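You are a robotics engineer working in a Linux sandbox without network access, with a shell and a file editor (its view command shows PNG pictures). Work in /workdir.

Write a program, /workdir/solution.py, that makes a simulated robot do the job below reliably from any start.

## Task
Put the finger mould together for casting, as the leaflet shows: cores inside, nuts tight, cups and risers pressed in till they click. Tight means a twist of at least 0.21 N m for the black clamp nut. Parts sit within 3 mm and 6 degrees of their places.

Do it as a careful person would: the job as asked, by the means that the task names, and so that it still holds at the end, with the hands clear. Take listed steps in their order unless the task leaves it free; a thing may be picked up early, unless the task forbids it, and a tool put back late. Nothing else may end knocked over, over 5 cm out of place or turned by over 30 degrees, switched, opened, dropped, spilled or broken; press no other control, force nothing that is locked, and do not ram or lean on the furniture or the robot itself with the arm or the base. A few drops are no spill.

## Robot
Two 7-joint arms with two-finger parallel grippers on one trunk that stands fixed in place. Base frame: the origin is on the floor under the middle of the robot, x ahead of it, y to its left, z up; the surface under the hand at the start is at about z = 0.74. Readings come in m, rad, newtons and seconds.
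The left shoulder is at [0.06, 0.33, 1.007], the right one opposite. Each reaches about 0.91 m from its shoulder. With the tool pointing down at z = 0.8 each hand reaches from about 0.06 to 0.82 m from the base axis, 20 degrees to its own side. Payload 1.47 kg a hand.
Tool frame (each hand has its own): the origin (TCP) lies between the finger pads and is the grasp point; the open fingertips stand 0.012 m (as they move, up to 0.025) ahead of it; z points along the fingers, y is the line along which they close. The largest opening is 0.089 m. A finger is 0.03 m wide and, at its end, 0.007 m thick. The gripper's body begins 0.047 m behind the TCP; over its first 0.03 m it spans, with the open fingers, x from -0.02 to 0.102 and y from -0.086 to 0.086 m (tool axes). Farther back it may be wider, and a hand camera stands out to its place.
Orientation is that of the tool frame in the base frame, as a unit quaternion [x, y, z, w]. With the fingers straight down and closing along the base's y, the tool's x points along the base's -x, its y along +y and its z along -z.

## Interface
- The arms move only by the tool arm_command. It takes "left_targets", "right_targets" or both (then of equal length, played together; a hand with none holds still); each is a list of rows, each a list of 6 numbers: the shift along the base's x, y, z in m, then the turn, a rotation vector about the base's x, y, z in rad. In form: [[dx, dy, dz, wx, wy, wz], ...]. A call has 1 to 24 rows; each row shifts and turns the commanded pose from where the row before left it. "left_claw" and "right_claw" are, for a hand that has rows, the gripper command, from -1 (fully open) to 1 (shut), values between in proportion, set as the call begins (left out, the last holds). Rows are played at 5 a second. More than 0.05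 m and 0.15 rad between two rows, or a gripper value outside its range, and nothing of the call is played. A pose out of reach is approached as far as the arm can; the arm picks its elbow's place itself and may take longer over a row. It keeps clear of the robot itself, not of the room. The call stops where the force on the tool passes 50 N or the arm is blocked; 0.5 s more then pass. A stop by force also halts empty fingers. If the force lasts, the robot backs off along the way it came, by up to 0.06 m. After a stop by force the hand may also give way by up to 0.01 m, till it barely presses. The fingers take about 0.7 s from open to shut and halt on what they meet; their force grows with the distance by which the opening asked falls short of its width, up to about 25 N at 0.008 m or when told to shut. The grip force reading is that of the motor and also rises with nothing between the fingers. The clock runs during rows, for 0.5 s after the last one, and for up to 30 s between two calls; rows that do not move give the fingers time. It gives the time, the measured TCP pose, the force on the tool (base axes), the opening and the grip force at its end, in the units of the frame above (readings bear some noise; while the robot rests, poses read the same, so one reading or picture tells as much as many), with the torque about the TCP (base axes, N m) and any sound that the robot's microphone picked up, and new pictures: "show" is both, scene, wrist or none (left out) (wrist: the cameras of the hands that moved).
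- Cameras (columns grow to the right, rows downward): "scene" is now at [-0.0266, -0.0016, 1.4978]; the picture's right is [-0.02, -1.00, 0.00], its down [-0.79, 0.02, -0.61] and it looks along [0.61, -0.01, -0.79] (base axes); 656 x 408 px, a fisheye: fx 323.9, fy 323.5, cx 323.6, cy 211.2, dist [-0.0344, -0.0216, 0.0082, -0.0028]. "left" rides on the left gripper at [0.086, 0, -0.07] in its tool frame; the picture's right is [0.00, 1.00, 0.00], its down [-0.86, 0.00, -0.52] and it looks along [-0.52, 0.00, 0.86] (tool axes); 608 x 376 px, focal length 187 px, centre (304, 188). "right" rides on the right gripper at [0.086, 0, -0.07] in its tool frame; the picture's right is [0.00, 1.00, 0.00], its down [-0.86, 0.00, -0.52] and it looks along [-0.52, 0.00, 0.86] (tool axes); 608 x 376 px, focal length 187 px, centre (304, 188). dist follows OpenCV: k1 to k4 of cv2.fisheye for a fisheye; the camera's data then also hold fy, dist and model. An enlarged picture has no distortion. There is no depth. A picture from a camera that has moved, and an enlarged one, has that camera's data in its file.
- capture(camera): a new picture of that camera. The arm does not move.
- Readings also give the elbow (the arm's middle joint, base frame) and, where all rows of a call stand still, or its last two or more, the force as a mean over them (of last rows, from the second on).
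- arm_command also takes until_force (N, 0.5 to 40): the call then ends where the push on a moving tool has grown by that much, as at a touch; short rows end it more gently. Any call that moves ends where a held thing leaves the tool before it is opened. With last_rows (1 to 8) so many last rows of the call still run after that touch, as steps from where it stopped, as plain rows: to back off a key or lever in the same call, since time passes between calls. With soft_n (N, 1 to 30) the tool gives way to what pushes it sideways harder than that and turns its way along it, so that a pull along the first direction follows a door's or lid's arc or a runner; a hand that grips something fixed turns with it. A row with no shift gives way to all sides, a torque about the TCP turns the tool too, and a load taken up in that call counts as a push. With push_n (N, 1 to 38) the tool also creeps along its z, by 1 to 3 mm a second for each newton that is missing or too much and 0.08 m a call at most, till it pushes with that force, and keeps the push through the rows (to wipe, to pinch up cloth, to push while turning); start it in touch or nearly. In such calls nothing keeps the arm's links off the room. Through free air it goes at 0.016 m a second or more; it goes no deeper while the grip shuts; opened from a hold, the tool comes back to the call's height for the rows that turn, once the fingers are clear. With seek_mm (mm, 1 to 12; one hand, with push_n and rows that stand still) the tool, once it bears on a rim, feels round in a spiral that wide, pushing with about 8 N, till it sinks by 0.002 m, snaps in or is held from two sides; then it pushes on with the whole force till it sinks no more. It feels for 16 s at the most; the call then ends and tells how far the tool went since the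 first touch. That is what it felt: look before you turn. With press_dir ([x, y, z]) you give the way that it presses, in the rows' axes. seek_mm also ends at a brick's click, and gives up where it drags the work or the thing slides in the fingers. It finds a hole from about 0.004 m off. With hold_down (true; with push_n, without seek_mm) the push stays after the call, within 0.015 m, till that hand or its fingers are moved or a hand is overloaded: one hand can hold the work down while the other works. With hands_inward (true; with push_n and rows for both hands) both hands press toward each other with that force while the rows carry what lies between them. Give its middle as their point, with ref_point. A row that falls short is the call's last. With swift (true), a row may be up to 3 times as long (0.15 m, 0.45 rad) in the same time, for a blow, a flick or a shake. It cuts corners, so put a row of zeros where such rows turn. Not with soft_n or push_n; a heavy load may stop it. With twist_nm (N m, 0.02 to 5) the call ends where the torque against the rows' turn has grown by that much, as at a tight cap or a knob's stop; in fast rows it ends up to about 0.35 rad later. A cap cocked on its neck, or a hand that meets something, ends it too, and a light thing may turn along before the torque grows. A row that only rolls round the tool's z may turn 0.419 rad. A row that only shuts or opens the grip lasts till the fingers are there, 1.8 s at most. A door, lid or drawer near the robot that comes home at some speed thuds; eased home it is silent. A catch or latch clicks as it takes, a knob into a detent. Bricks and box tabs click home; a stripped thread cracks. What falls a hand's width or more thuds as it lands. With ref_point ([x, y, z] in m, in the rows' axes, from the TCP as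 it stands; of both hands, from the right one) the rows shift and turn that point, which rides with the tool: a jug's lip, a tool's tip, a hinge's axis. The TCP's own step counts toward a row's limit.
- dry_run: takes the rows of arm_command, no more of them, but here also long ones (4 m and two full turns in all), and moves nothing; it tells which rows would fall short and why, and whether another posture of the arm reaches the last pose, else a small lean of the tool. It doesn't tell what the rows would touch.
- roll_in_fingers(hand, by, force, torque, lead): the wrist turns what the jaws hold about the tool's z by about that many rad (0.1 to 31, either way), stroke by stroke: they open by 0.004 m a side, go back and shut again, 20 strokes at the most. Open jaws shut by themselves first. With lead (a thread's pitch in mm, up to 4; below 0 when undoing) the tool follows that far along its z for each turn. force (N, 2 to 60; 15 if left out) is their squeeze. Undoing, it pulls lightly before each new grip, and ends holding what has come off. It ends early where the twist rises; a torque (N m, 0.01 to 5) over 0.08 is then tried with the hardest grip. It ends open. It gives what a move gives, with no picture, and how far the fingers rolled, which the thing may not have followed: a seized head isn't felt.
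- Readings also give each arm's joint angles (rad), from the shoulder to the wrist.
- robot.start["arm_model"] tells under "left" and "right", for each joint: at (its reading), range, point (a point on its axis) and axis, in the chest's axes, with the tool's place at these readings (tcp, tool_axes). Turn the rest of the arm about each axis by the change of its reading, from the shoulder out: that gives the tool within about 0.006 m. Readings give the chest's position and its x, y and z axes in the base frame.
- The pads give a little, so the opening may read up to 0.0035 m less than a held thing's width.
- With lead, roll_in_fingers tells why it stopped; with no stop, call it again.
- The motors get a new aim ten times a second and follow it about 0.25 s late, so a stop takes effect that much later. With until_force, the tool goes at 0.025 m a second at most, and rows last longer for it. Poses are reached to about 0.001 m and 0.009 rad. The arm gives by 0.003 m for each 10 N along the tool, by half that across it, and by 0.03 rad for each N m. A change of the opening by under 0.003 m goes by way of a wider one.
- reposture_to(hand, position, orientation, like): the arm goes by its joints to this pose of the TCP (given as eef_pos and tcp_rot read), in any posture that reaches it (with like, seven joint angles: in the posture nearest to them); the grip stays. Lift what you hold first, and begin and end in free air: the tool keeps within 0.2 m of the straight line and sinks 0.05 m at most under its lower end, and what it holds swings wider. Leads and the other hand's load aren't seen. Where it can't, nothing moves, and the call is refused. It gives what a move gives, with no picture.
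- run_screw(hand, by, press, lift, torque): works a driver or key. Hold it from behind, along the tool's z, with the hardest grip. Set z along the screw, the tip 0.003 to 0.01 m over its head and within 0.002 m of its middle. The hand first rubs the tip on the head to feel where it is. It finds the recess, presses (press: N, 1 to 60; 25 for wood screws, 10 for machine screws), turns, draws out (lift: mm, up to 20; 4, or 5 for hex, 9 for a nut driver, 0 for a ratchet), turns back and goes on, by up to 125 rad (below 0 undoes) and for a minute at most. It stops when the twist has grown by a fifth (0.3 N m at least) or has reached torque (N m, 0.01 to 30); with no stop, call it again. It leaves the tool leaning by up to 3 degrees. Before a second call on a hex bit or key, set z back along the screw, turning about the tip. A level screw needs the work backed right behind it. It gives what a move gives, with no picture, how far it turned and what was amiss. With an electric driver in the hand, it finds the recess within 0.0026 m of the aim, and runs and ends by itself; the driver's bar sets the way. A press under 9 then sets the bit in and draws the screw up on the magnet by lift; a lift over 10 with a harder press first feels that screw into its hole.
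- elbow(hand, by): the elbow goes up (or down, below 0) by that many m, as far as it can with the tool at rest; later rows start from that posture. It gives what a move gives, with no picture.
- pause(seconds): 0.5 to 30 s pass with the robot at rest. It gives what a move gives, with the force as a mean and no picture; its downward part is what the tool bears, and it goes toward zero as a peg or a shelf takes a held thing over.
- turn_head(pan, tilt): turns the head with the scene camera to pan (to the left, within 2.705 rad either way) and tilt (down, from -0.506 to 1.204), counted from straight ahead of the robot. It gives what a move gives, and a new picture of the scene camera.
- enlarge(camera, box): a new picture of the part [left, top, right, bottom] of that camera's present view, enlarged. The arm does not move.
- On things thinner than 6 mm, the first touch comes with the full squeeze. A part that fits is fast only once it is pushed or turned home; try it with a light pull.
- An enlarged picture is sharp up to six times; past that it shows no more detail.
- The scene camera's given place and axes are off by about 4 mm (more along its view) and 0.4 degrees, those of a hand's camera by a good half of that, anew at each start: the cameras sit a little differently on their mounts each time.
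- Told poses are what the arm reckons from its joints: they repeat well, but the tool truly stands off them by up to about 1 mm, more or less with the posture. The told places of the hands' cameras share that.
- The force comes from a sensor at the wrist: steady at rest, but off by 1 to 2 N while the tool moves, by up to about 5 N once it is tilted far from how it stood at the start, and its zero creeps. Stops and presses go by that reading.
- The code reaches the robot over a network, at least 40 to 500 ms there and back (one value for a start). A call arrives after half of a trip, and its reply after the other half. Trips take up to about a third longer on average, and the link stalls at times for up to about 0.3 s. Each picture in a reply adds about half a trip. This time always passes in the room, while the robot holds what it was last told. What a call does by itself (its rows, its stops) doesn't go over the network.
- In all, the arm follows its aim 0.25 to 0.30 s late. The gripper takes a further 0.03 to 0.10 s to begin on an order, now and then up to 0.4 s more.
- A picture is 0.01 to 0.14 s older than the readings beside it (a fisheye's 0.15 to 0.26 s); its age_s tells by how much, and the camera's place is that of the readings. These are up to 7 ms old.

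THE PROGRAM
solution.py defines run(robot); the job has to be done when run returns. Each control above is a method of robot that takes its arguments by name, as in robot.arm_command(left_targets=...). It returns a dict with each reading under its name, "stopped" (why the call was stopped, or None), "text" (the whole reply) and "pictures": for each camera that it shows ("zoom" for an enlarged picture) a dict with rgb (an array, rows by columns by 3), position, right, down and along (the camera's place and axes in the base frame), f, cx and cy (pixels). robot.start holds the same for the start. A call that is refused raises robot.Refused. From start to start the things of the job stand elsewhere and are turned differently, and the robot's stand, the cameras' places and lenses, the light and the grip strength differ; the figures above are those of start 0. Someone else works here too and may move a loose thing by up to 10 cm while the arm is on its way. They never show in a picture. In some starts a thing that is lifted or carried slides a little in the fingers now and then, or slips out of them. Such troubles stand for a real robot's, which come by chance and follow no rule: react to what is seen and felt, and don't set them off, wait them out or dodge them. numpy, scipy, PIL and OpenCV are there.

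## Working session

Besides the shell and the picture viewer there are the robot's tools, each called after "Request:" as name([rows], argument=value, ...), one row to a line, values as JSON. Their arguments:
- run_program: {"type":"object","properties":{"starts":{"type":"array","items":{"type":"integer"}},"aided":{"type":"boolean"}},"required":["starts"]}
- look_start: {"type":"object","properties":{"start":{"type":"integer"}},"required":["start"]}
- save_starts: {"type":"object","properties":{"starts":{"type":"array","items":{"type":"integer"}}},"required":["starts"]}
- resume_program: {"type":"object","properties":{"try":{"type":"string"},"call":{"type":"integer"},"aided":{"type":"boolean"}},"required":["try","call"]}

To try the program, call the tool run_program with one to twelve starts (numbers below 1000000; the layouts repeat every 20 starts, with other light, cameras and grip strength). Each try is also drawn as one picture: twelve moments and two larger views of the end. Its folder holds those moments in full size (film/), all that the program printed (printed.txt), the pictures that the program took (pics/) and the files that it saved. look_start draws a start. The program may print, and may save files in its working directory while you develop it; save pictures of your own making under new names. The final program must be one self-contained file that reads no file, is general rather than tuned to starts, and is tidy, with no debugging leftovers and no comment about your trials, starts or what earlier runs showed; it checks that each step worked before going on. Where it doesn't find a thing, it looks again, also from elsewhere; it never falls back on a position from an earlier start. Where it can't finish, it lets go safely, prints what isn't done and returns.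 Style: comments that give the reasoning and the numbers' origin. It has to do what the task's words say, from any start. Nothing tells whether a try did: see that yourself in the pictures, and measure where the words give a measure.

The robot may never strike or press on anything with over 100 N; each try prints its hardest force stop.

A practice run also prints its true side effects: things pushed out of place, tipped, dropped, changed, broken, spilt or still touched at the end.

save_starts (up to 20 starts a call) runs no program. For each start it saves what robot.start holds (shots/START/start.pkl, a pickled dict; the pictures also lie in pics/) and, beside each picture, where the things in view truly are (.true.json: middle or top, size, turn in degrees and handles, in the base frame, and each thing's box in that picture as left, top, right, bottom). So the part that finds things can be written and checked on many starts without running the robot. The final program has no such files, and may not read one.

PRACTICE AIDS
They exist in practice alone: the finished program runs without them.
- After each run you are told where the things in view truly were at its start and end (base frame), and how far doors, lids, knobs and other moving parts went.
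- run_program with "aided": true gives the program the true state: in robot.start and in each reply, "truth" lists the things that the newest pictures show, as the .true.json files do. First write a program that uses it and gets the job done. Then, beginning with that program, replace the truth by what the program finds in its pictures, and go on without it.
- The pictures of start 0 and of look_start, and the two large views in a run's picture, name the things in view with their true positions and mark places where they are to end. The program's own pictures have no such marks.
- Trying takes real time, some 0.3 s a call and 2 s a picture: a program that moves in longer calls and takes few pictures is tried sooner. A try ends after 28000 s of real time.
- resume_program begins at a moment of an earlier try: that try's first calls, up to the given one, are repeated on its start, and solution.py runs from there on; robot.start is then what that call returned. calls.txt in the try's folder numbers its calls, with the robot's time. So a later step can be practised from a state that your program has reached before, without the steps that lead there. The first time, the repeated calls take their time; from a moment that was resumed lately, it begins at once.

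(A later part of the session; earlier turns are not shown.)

View /workdir/pics/a.png

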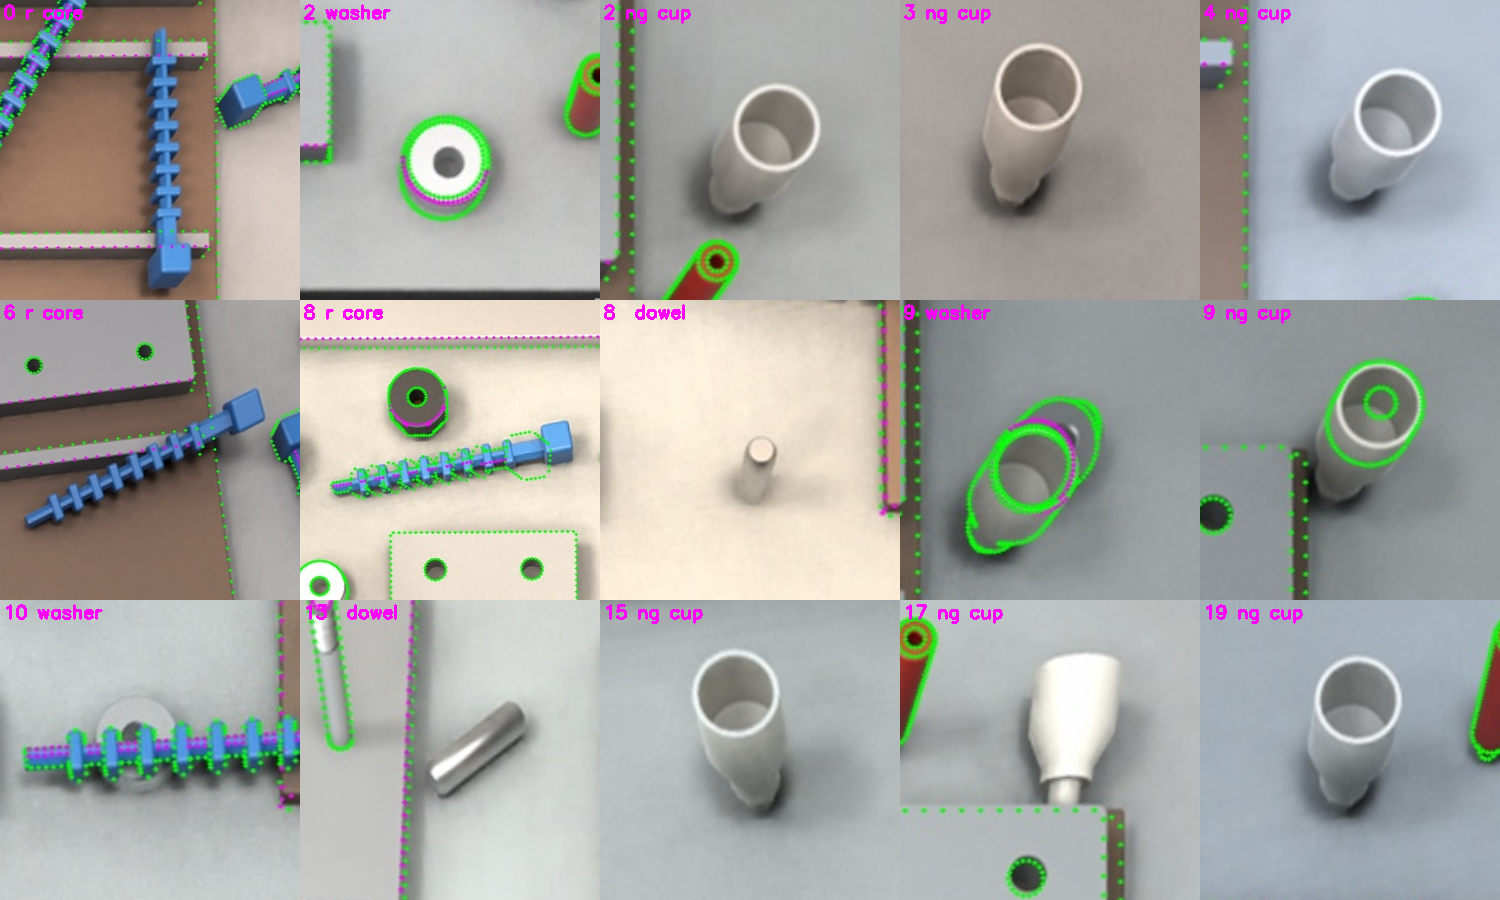

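```bash
cd /workdir; ls; ls src dev; wc -l src/* dev/*.py
```

```text
dev
pics
runs
shots
solution.py
src
start0
dev:
arm0.py
base0.py
build.py
cal0.pkl
dims.py
found0.pkl
found1.pkl
found10.pkl
found11.pkl
found12.pkl
found13.pkl
found14.pkl
found15.pkl
found16.pkl
found17.pkl
found18.pkl
found19.pkl
found2.pkl
found3.pkl
found4.pkl
found5.pkl
found6.pkl
found7.pkl
found8.pkl
found9.pkl
lib.py
meas.py
mosaic.py
pr.sh
sheet.py
t_dim.py
t_find.py
t_jaw.py
t_leaf.py
t_miss.py
t_mos.py
x1.py
x10.py
x2.py
x3.py
x4.py
x5.py
x6.py
x7.py
x8.py
x9.py
xh.py

src:
a_geometry.py
b_shapes.py
c_vision.py
d_find.py
   78 src/a_geometry.py
  256 src/b_shapes.py
  182 src/c_vision.py
  282 src/d_find.py
  207 dev/arm0.py
   43 dev/base0.py
    4 dev/build.py
   19 dev/dims.py
   26 dev/lib.py
   32 dev/meas.py
   12 dev/mosaic.py
   14 dev/sheet.py
   16 dev/t_dim.py
   28 dev/t_find.py
   42 dev/t_jaw.py
    5 dev/t_leaf.py
   16 dev/t_miss.py
   22 dev/t_mos.py
   31 dev/x1.py
   16 dev/x10.py
   28 dev/x2.py
   35 dev/x3.py
   24 dev/x4.py
   10 dev/x5.py
   20 dev/x6.py
   29 dev/x7.py
   26 dev/x8.py
   11 dev/x9.py
   23 dev/xh.py
 1537 total
```

```bash
cd /workdir; cat src/a_geometry.py src/b_shapes.py
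```

```text
from functools import cached_property

import cv2
import numpy as np
from scipy import ndimage, optimize
from scipy.spatial.transform import Rotation

MM = 0.001
EX, EY, EZ = np.eye(3)
TABLE = 0.740


# ---------------------------------------------------------------------------
# Poses are 4 x 4 matrices, in metres, in the base frame unless named otherwise.
# ---------------------------------------------------------------------------

def unit(v):
    v = np.asarray(v, float)
    return v / np.maximum(np.linalg.norm(v, axis=-1, keepdims=True), 1e-12)


def turn(rotvec):
    return cv2.Rodrigues(np.asarray(rotvec, float))[0]


def rotvec(R):
    return Rotation.from_matrix(R).as_rotvec()


def pose(p=(0, 0, 0), R=np.eye(3)):
    T = np.eye(4)
    T[:3, :3], T[:3, 3] = R, p
    return T


def flat(x, y, z, yaw=0.0):
    return pose((x, y, z), turn(EZ * yaw))


def inverse(T):
    return pose(-T[:3, :3].T @ T[:3, 3], T[:3, :3].T)


def carry(T, points):
    return np.asarray(points) @ T[:3, :3].T + T[:3, 3]


def shifted(T, by):
    return pose(T[:3, 3] + by, T[:3, :3])


def turned(T, by, about=None):
    about = T[:3, 3] if about is None else about
    R = turn(by)
    return pose(about + R @ (T[:3, 3] - about), R @ T[:3, :3])


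def yaw_of(T):
    return np.arctan2(T[1, 0], T[0, 0])


def wrap(angle):
    return (angle + np.pi) % (2 * np.pi) - np.pi


def heading(angle):
    return np.array([np.cos(angle), np.sin(angle), 0.0])


def between(a, b):
    """The smallest turn, as a rotation vector, that takes direction a to b."""
    axis = np.cross(a, b)
    return unit(axis) * np.arctan2(np.linalg.norm(axis), np.dot(a, b))


def gap(A, B):
    """Distance and angle between two poses."""
    return np.linalg.norm(A[:3, 3] - B[:3, 3]), np.linalg.norm(rotvec(A[:3, :3] @ B[:3, :3].T))


# ---------------------------------------------------------------------------
# Solids. Their sizes are given in mm; they were measured in calibrated close
# views of the parts.
# ---------------------------------------------------------------------------

class Prism:
    """A convex outline (anticlockwise) drawn out along one axis; its edges may be rounded."""

    def __init__(self, outline, span, axis=2, rounding=0.0, corner=0.0):
        order = np.roll(np.arange(3), 2 - axis)
        lift = lambda u, v, w: np.array([u, v, w])[np.argsort(order)] * MM
        low = np.array([lift(u, v, span[0]) for u, v in outline])
        high = np.array([lift(u, v, span[1]) for u, v in outline])
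        along = np.eye(3)[axis]
        sides = unit(np.cross(np.roll(low, -1, 0) - low, along))
        self.normals = np.vstack([sides, along, -along])
        self.offsets = np.r_[np.sum(sides * low, 1), span[1] * MM, -span[0] * MM]
        self.corners = np.vstack([low, high])
        self.rounding, self.corner = rounding * MM, corner * MM
        self.edges = []
        for i in range(len(low)):
            j = (i + 1) % len(low)
            self.edges += [(low[i], low[j], sides[i], -along), (high[i], high[j], sides[i], along)]
            if not corner:
                self.edges.append((low[j], high[j], sides[i], sides[j]))

    def distance(self, points):
        """Negative inside; outside it is short of the truth near the edges only."""
        return np.max(points @ self.normals.T - self.offsets, -1)

    def roof(self, feet, up):
        """How far along up each line from feet leaves the solid; -1 where it misses."""
        slope = self.normals @ up
        meet = (self.offsets - feet @ self.normals.T) / np.where(np.abs(slope) < 1e-9, 1e-9, slope)
        top = meet[..., slope > -1e-9].min(-1)
        return np.where(top >= meet[..., slope <= -1e-9].max(-1), top, -1)

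    def samples(self, step):
        """Rows of edge point, tangent, the two faces' normals and the rounding."""
        rows = []
        for a, b, n1, n2 in self.edges:
            length = np.linalg.norm(b - a) - 2 * max(self.corner, self.rounding)
            count = max(1, round(length / step))
            t = unit(b - a)
            inward = (n1 + n2) * self.rounding / (1 + n1 @ n2)
            for s in ((np.arange(count) + 0.5) / count - 0.5) * length:
                rows.append(np.r_[(a + b) / 2 + s * t - inward, t, n1, n2, self.rounding])
        return np.array(rows)


def box(x, y, z, **finish):
    return Prism([(x[0], y[0]), (x[1], y[0]), (x[1], y[1]), (x[0], y[1])], z, **finish)


def hexagon_bar(width, flat_width, height, span):
    outline = [(0, -width / 2), (height / 2, -flat_width / 2), (height / 2, flat_width / 2),
               (0, width / 2), (-height / 2, flat_width / 2), (-height / 2, -flat_width / 2)]
    return Prism(outline, span, axis=1)


class Lathe:
    """A round solid: (radius, height) pairs from the bottom up, about an upright axis."""

    def __init__(self, profile, at=(0, 0)):
        self.radii, self.heights = np.array(profile, float).T * MM
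        self.at = np.r_[at, 0] * MM
        r = self.radii.max()
        self.corners = self.at + [[x, y, z] for z in self.heights[[0, -1]] for x in (-r, r) for y in (-r, r)]

    def distance(self, points):
        p = points - self.at
        radial = np.hypot(p[..., 0], p[..., 1]) - np.interp(p[..., 2], self.heights, self.radii)
        return np.maximum(radial, np.maximum(self.heights[0] - p[..., 2], p[..., 2] - self.heights[-1]))

    def roof(self, feet, up):
        levels = (self.corners - feet[0, 0]) @ up
        top = np.full(feet.shape[:2], -1.0)
        for level in np.arange(levels.min(), levels.max() + 0.5 * MM, 0.5 * MM):
            top[self.distance(feet + level * up) < 0.1 * MM] = level
        return top

    def flanks(self, eye, step):
        """Points and tangents of the two lines along which the eye's rays graze each cone."""
        e = eye - self.at
        reach, azimuth = np.hypot(e[0], e[1]), np.arctan2(e[1], e[0])
        rows = []
        for r0, r1, z0, z1 in zip(self.radii, self.radii[1:], self.heights, self.heights[1:]):
            if z1 - z0 < MM:
                continue
            slope = (r1 - r0) / (z1 - z0)
            cosine = (r0 + slope * (e[2] - z0)) / max(reach, 1e-9)
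            if abs(cosine) < 1:
                count = max(1, round((z1 - z0) / step))
                s = (np.arange(count)[:, None] + 0.5) / count
                for side in (-1, 1):
                    out = heading(azimuth + side * np.arccos(cosine))
                    run = out * (r1 - r0) + EZ * (z1 - z0)
                    points = self.at + out * r0 + EZ * z0 + s * run
                    rows.append(np.hstack([points, np.tile(unit(run), (count, 1))]))
        return rows


def ring(x, y, z, radius, step):
    count = max(12, round(2 * np.pi * radius * MM / step))
    a = 2 * np.pi * (np.arange(count) + 0.5) / count
    c, s = np.cos(a), np.sin(a)
    return np.c_[(x + radius * c) * MM, (y + radius * s) * MM, np.full(count, z * MM), -s, c, 0 * a]


class Shape:
    """A union of solids, with sharp rims (x, y, z, radius) that show from above."""

    def __init__(self, name, solids, rims=(), paint=None, step=1.5):
        self.name, self.solids, self.paint, self.step = name, solids, paint, step * MM
        corners = np.vstack([s.corners for s in solids])
        self.low, self.high = corners.min(0), corners.max(0)
        self.middle = (self.low + self.high) / 2
        self.radius = np.linalg.norm(self.high - self.low) / 2
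        self.lathes = [s for s in solids if isinstance(s, Lathe)]
        self.rims = np.vstack([ring(*r, min(self.step, 2 * MM)) for r in rims] + [np.empty((0, 6))])
        self.hoops = np.vstack([np.empty((0, 12))] + [self._hoops(s) for s in self.lathes])
        straight = np.vstack([np.empty((0, 13))] + [s.samples(self.step) for s in solids if isinstance(s, Prism)])
        # Where two solids join, an edge of one may lie in or on the other: no edge shows there.
        tip, n1, n2 = straight[:, :3], straight[:, 6:9], straight[:, 9:12]
        tip = tip + (n1 + n2) * straight[:, 12:] / (1 + np.sum(n1 * n2, 1, keepdims=True))
        free = [self.distance(tip + 0.4 * MM * d) > 0 for d in (n1 - 0.7 * n2, n2 - 0.7 * n1)]
        self.straight = straight[free[0] & free[1]]
        self._fill()

    def _hoops(self, lathe):
        """Rows of point, tangent and both normals for the convex bends of a profile."""
        rz = np.c_[np.r_[0, lathe.radii, 0], np.r_[lathe.heights[0], lathe.heights, lathe.heights[-1]]]
        runs = unit(np.diff(rz, axis=0))
        rows = [np.empty((0, 12))]
        for (r, z), a, b in zip(rz[1:], runs, runs[1:]):
            if a[0] * b[1] - a[1] * b[0] > 0.1:
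                hoop = ring(*lathe.at[:2] / MM, z / MM, r / MM, min(self.step, 1.5 * MM))
                out = np.cross(hoop[:, 3:], EZ)
                rows.append(np.hstack([hoop, out * a[1] - EZ * a[0], out * b[1] - EZ * b[0]]))
        return np.vstack(rows)

    def _fill(self):
        """Points on the skin, for clearances, and a few within, where the paint must show."""
        spacing = np.clip(self.radius / 18, 2.5 * MM, 8 * MM)
        skin = []
        for solid in self.solids:
            low, high = solid.corners.min(0), solid.corners.max(0)
            axes = [np.linspace(a, b, int(np.ceil((b - a) / spacing)) + 1) for a, b in zip(low, high)]
            grid = np.stack(np.meshgrid(*axes), -1).reshape(-1, 3)
            if isinstance(solid, Lathe):
                out = unit((grid - solid.at) * [1, 1, 0])
                wall = np.interp(grid[:, 2], solid.heights, solid.radii)[:, None]
                outside = solid.distance(grid) > 0
                grid[outside] = (solid.at + out * wall + grid[:, 2:] * EZ)[outside]
            skin.append(grid[np.abs(solid.distance(grid)) < 0.2 * MM])
        self.skin = np.vstack(skin)
        lattice = np.random.default_rng(0).uniform(self.low, self.high, (4000, 3))
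        self.body = lattice[self.distance(lattice) < -0.8 * MM][:40]

    def distance(self, points):
        return np.min([s.distance(points) for s in self.solids], 0)

    def hides(self, points, eye):
        """Whether this shape stands between each point and the eye (all in its own frame)."""
        rays = eye - points
        rays[np.abs(rays) < 1e-9] = 1e-9
        start = 0.7 * MM / np.linalg.norm(rays, axis=1)
        hidden = np.zeros(len(points), bool)
        for solid in self.solids:
            if isinstance(solid, Prism):
                slope = rays @ solid.normals.T
                meet = (solid.offsets - 0.25 * MM - solid.rounding / 2 - points @ solid.normals.T) / (slope + 1e-12)
                enter = np.maximum(np.where(slope < 0, meet, 0).max(1), start)
                hidden |= enter < np.where(slope >= 0, meet, 1).min(1)
            else:
                meet = (solid.corners[[0, -1], None] - points) / rays
                enter, leave = np.maximum(meet.min(0).max(1), start), np.minimum(meet.max(0).min(1), 1)
                near = np.flatnonzero(enter < leave)
                t = enter[near, None] + (leave - enter)[near, None] * np.linspace(0, 1, 14)
                depth = solid.distance(points[near, None] + t[..., None] * rays[near, None])
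                hidden[near] |= (depth < -0.25 * MM).any(1)
        return hidden

    def outline(self, eye):
        """The edges that show from the eye: points, tangents, and how surely each shows."""
        found = [(self.rims, 1.0)] + [(rows, 1.0) for s in self.lathes for rows in s.flanks(eye, self.step)]
        for rows, rounding in ((self.hoops, np.zeros(len(self.hoops))), (self.straight[:, :12], self.straight[:, 12])):
            p, t, n1, n2 = np.split(rows, 4, axis=1)
            front1, front2 = np.sum((eye - p) * n1, 1) > 0, np.sum((eye - p) * n2, 1) > 0
            out = unit(np.cross(t, eye - p))
            out *= np.sign(np.sum(out * (n1 + n2), 1, keepdims=True))
            edge = np.hstack([p + out * rounding[:, None], t])
            # A sharp bend between two faces in view shows unless the light on both is alike.
            crease = front1 & front2 & (rounding == 0) & (np.sum(n1 * n2, 1) < 0.55)
            found += [(edge[front1 != front2], 1.0), (edge[crease], 0.6)]
        rows = np.vstack([r for r, _ in found])
        weight = np.concatenate([np.full(len(r), w) for r, w in found])
        seen = ~self.hides(rows[:, :3], eye)
        return rows[seen, :3], rows[seen, 3:], weight[seen]


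# The mould's frame has x along the ears and y from the cores' heads to their tips;
# z = 0 is the underside of whichever part is meant.
STUDS = [(-83, 0), (83, 0)]
DOWEL_HOLES = [(-56, 42), (56, 42)]
LANES = (-34, 0, 34)
CUP_HOLES = [(x, -28) for x in LANES]
RISER_HOLES = [(x, 34) for x in LANES]
PLATE_TOP, HALF_TOP, STUD_TOP = 10, 16, 66
HALF_SOLIDS = [box((-66, 66), (-58, 58), (0, HALF_TOP), corner=5),
               box((-102, 102), (-19, 19), (0, HALF_TOP), corner=6)]
HALF_RIMS = [(*p, HALF_TOP, 4.6) for p in STUDS] + [(*p, HALF_TOP, 5.2) for p in DOWEL_HOLES]

PLATE = Shape("clamp plate", [box((-104.8, 104.8), (-54.9, 54.9), (0, PLATE_TOP))]
              + [Lathe([(3.9, PLATE_TOP), (3.9, STUD_TOP - 1.8), (2.9, STUD_TOP)], p) for p in STUDS], step=4)
ORANGE = Shape("orange half", HALF_SOLIDS, HALF_RIMS, "orange", step=4)
GREY = Shape("grey half", HALF_SOLIDS, HALF_RIMS + [(*p, HALF_TOP, 5.1) for p in CUP_HOLES]
             + [(*p, HALF_TOP, 3.6) for p in RISER_HOLES], "grey", step=4)
DOWEL = Shape("dowel", [Lathe([(3.7, 0), (5, 2.2), (5, 33.8), (3.7, 36)])], paint="grey")
WASHER = Shape("washer", [Lathe([(14, 0), (14, 8), (13.3, 8.7)])], [(0, 0, 8.7, 4.9)], "grey")
NUT = Shape("nut", [Lathe([(8.8, 0), (8.8, 7)]), Lathe([(14.7, 7), (14.7, 19), (15.2, 19), (15.2, 19.9)]),
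                    Prism([16 * heading(a)[:2] for a in (np.arange(8) + 0.5) * np.pi / 4], (7, 19))],
            [(0, 0, 19.9, 4.9)], "black")
CUP = Shape("cup", [Lathe([(3.7, 0), (5, 2), (5, 7), (8, 7), (8, 11.7), (13.45, 20.7), (13.45, 37)])],
            [(0, 0, 37, 11.9)], "grey")
RISER = Shape("riser", [Lathe([(2.4, 0), (3.45, 2), (3.45, 7.2), (6.45, 7.2), (6.45, 42.3), (5.85, 42.9)])],
              [(0, 0, 42.9, 5.85), (0, 0, 42.9, 3.15)], "red")
# A core's frame has its origin on its axis, half way along, and y toward the tip.
CORE = Shape("core", [box((-8, 8), (-66, -50), (-6.5, 11.5), rounding=1.5),
                      hexagon_bar(10.2, 6.2, 7.8, (-50, -31)), hexagon_bar(6.2, 2.2, 7.8, (-31, 66))]
             + [box((-6.2, 6.2), (y - 2.4, y + 2.4), (-5, 5), rounding=1) for y in np.linspace(-30.6, 49.4, 8)],
             paint="blue", step=2.5)
CORE_LENGTH = 0.132

# The rack has two rails for cores and a block with a row of holes each for risers and cups.
RACK_TOP, BLOCK_TOP = 21.4, 15.7
RISER_RESTS, CUP_RESTS = ([(x, y) for y in (-60, 0, 60)] for x in (71.5, 128.5))
DOWEL_RESTS = [(-26, 0), (26, 0)]
RACK = Shape("rack", [box((-131.5, 157), (-94.5, 94.5), (0, 9.2)), box((53.4, 150.3), (-85, 85), (9.2, RACK_TOP))]
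             + [box((x - 4, x + 4), (-85, 85), (9.2, 22.5)) for x in (-79.7, 22.3)],
             [(*p, RACK_TOP, 4.2) for p in RISER_RESTS] + [(*p, RACK_TOP, 5.6) for p in CUP_RESTS], step=6)
BLOCK = Shape("dowel block", [box((-50, 50), (-20, 20), (0, BLOCK_TOP))],
              [(*p, BLOCK_TOP, 5.7) for p in DOWEL_RESTS], "grey", step=3)
# Where parts may stand in those holes.
SEATS = {(BLOCK, DOWEL): [(*p, 4) for p in DOWEL_RESTS], (RACK, CUP): [(*p, RACK_TOP - 7) for p in CUP_RESTS],
         (RACK, RISER): [(*p, RACK_TOP - 7) for p in RISER_RESTS]}

# The leaflet is a tent card; its frame has the origin in the middle of its front foot.
LEAFLET = Shape("leaflet", [Prism([(0, 0), (262, 170), (0, 300)], (-210, 210), axis=1)], step=10)

# A finger's frame has its origin in the middle of the pad's far edge, and y pointing outward.
FINGER = Shape("finger", [box((-15.5, 15.5), (0, 7), (-40, 0)),
                          Prism([(7, 0), (7, -62), (36, -62), (14, -8)], (-8, 8), axis=0)])
PALM = Shape("palm", [Prism([(-47, -22), (-47, 22), (-165, 38), (-165, -38)], (-52, 52), axis=1)])
```

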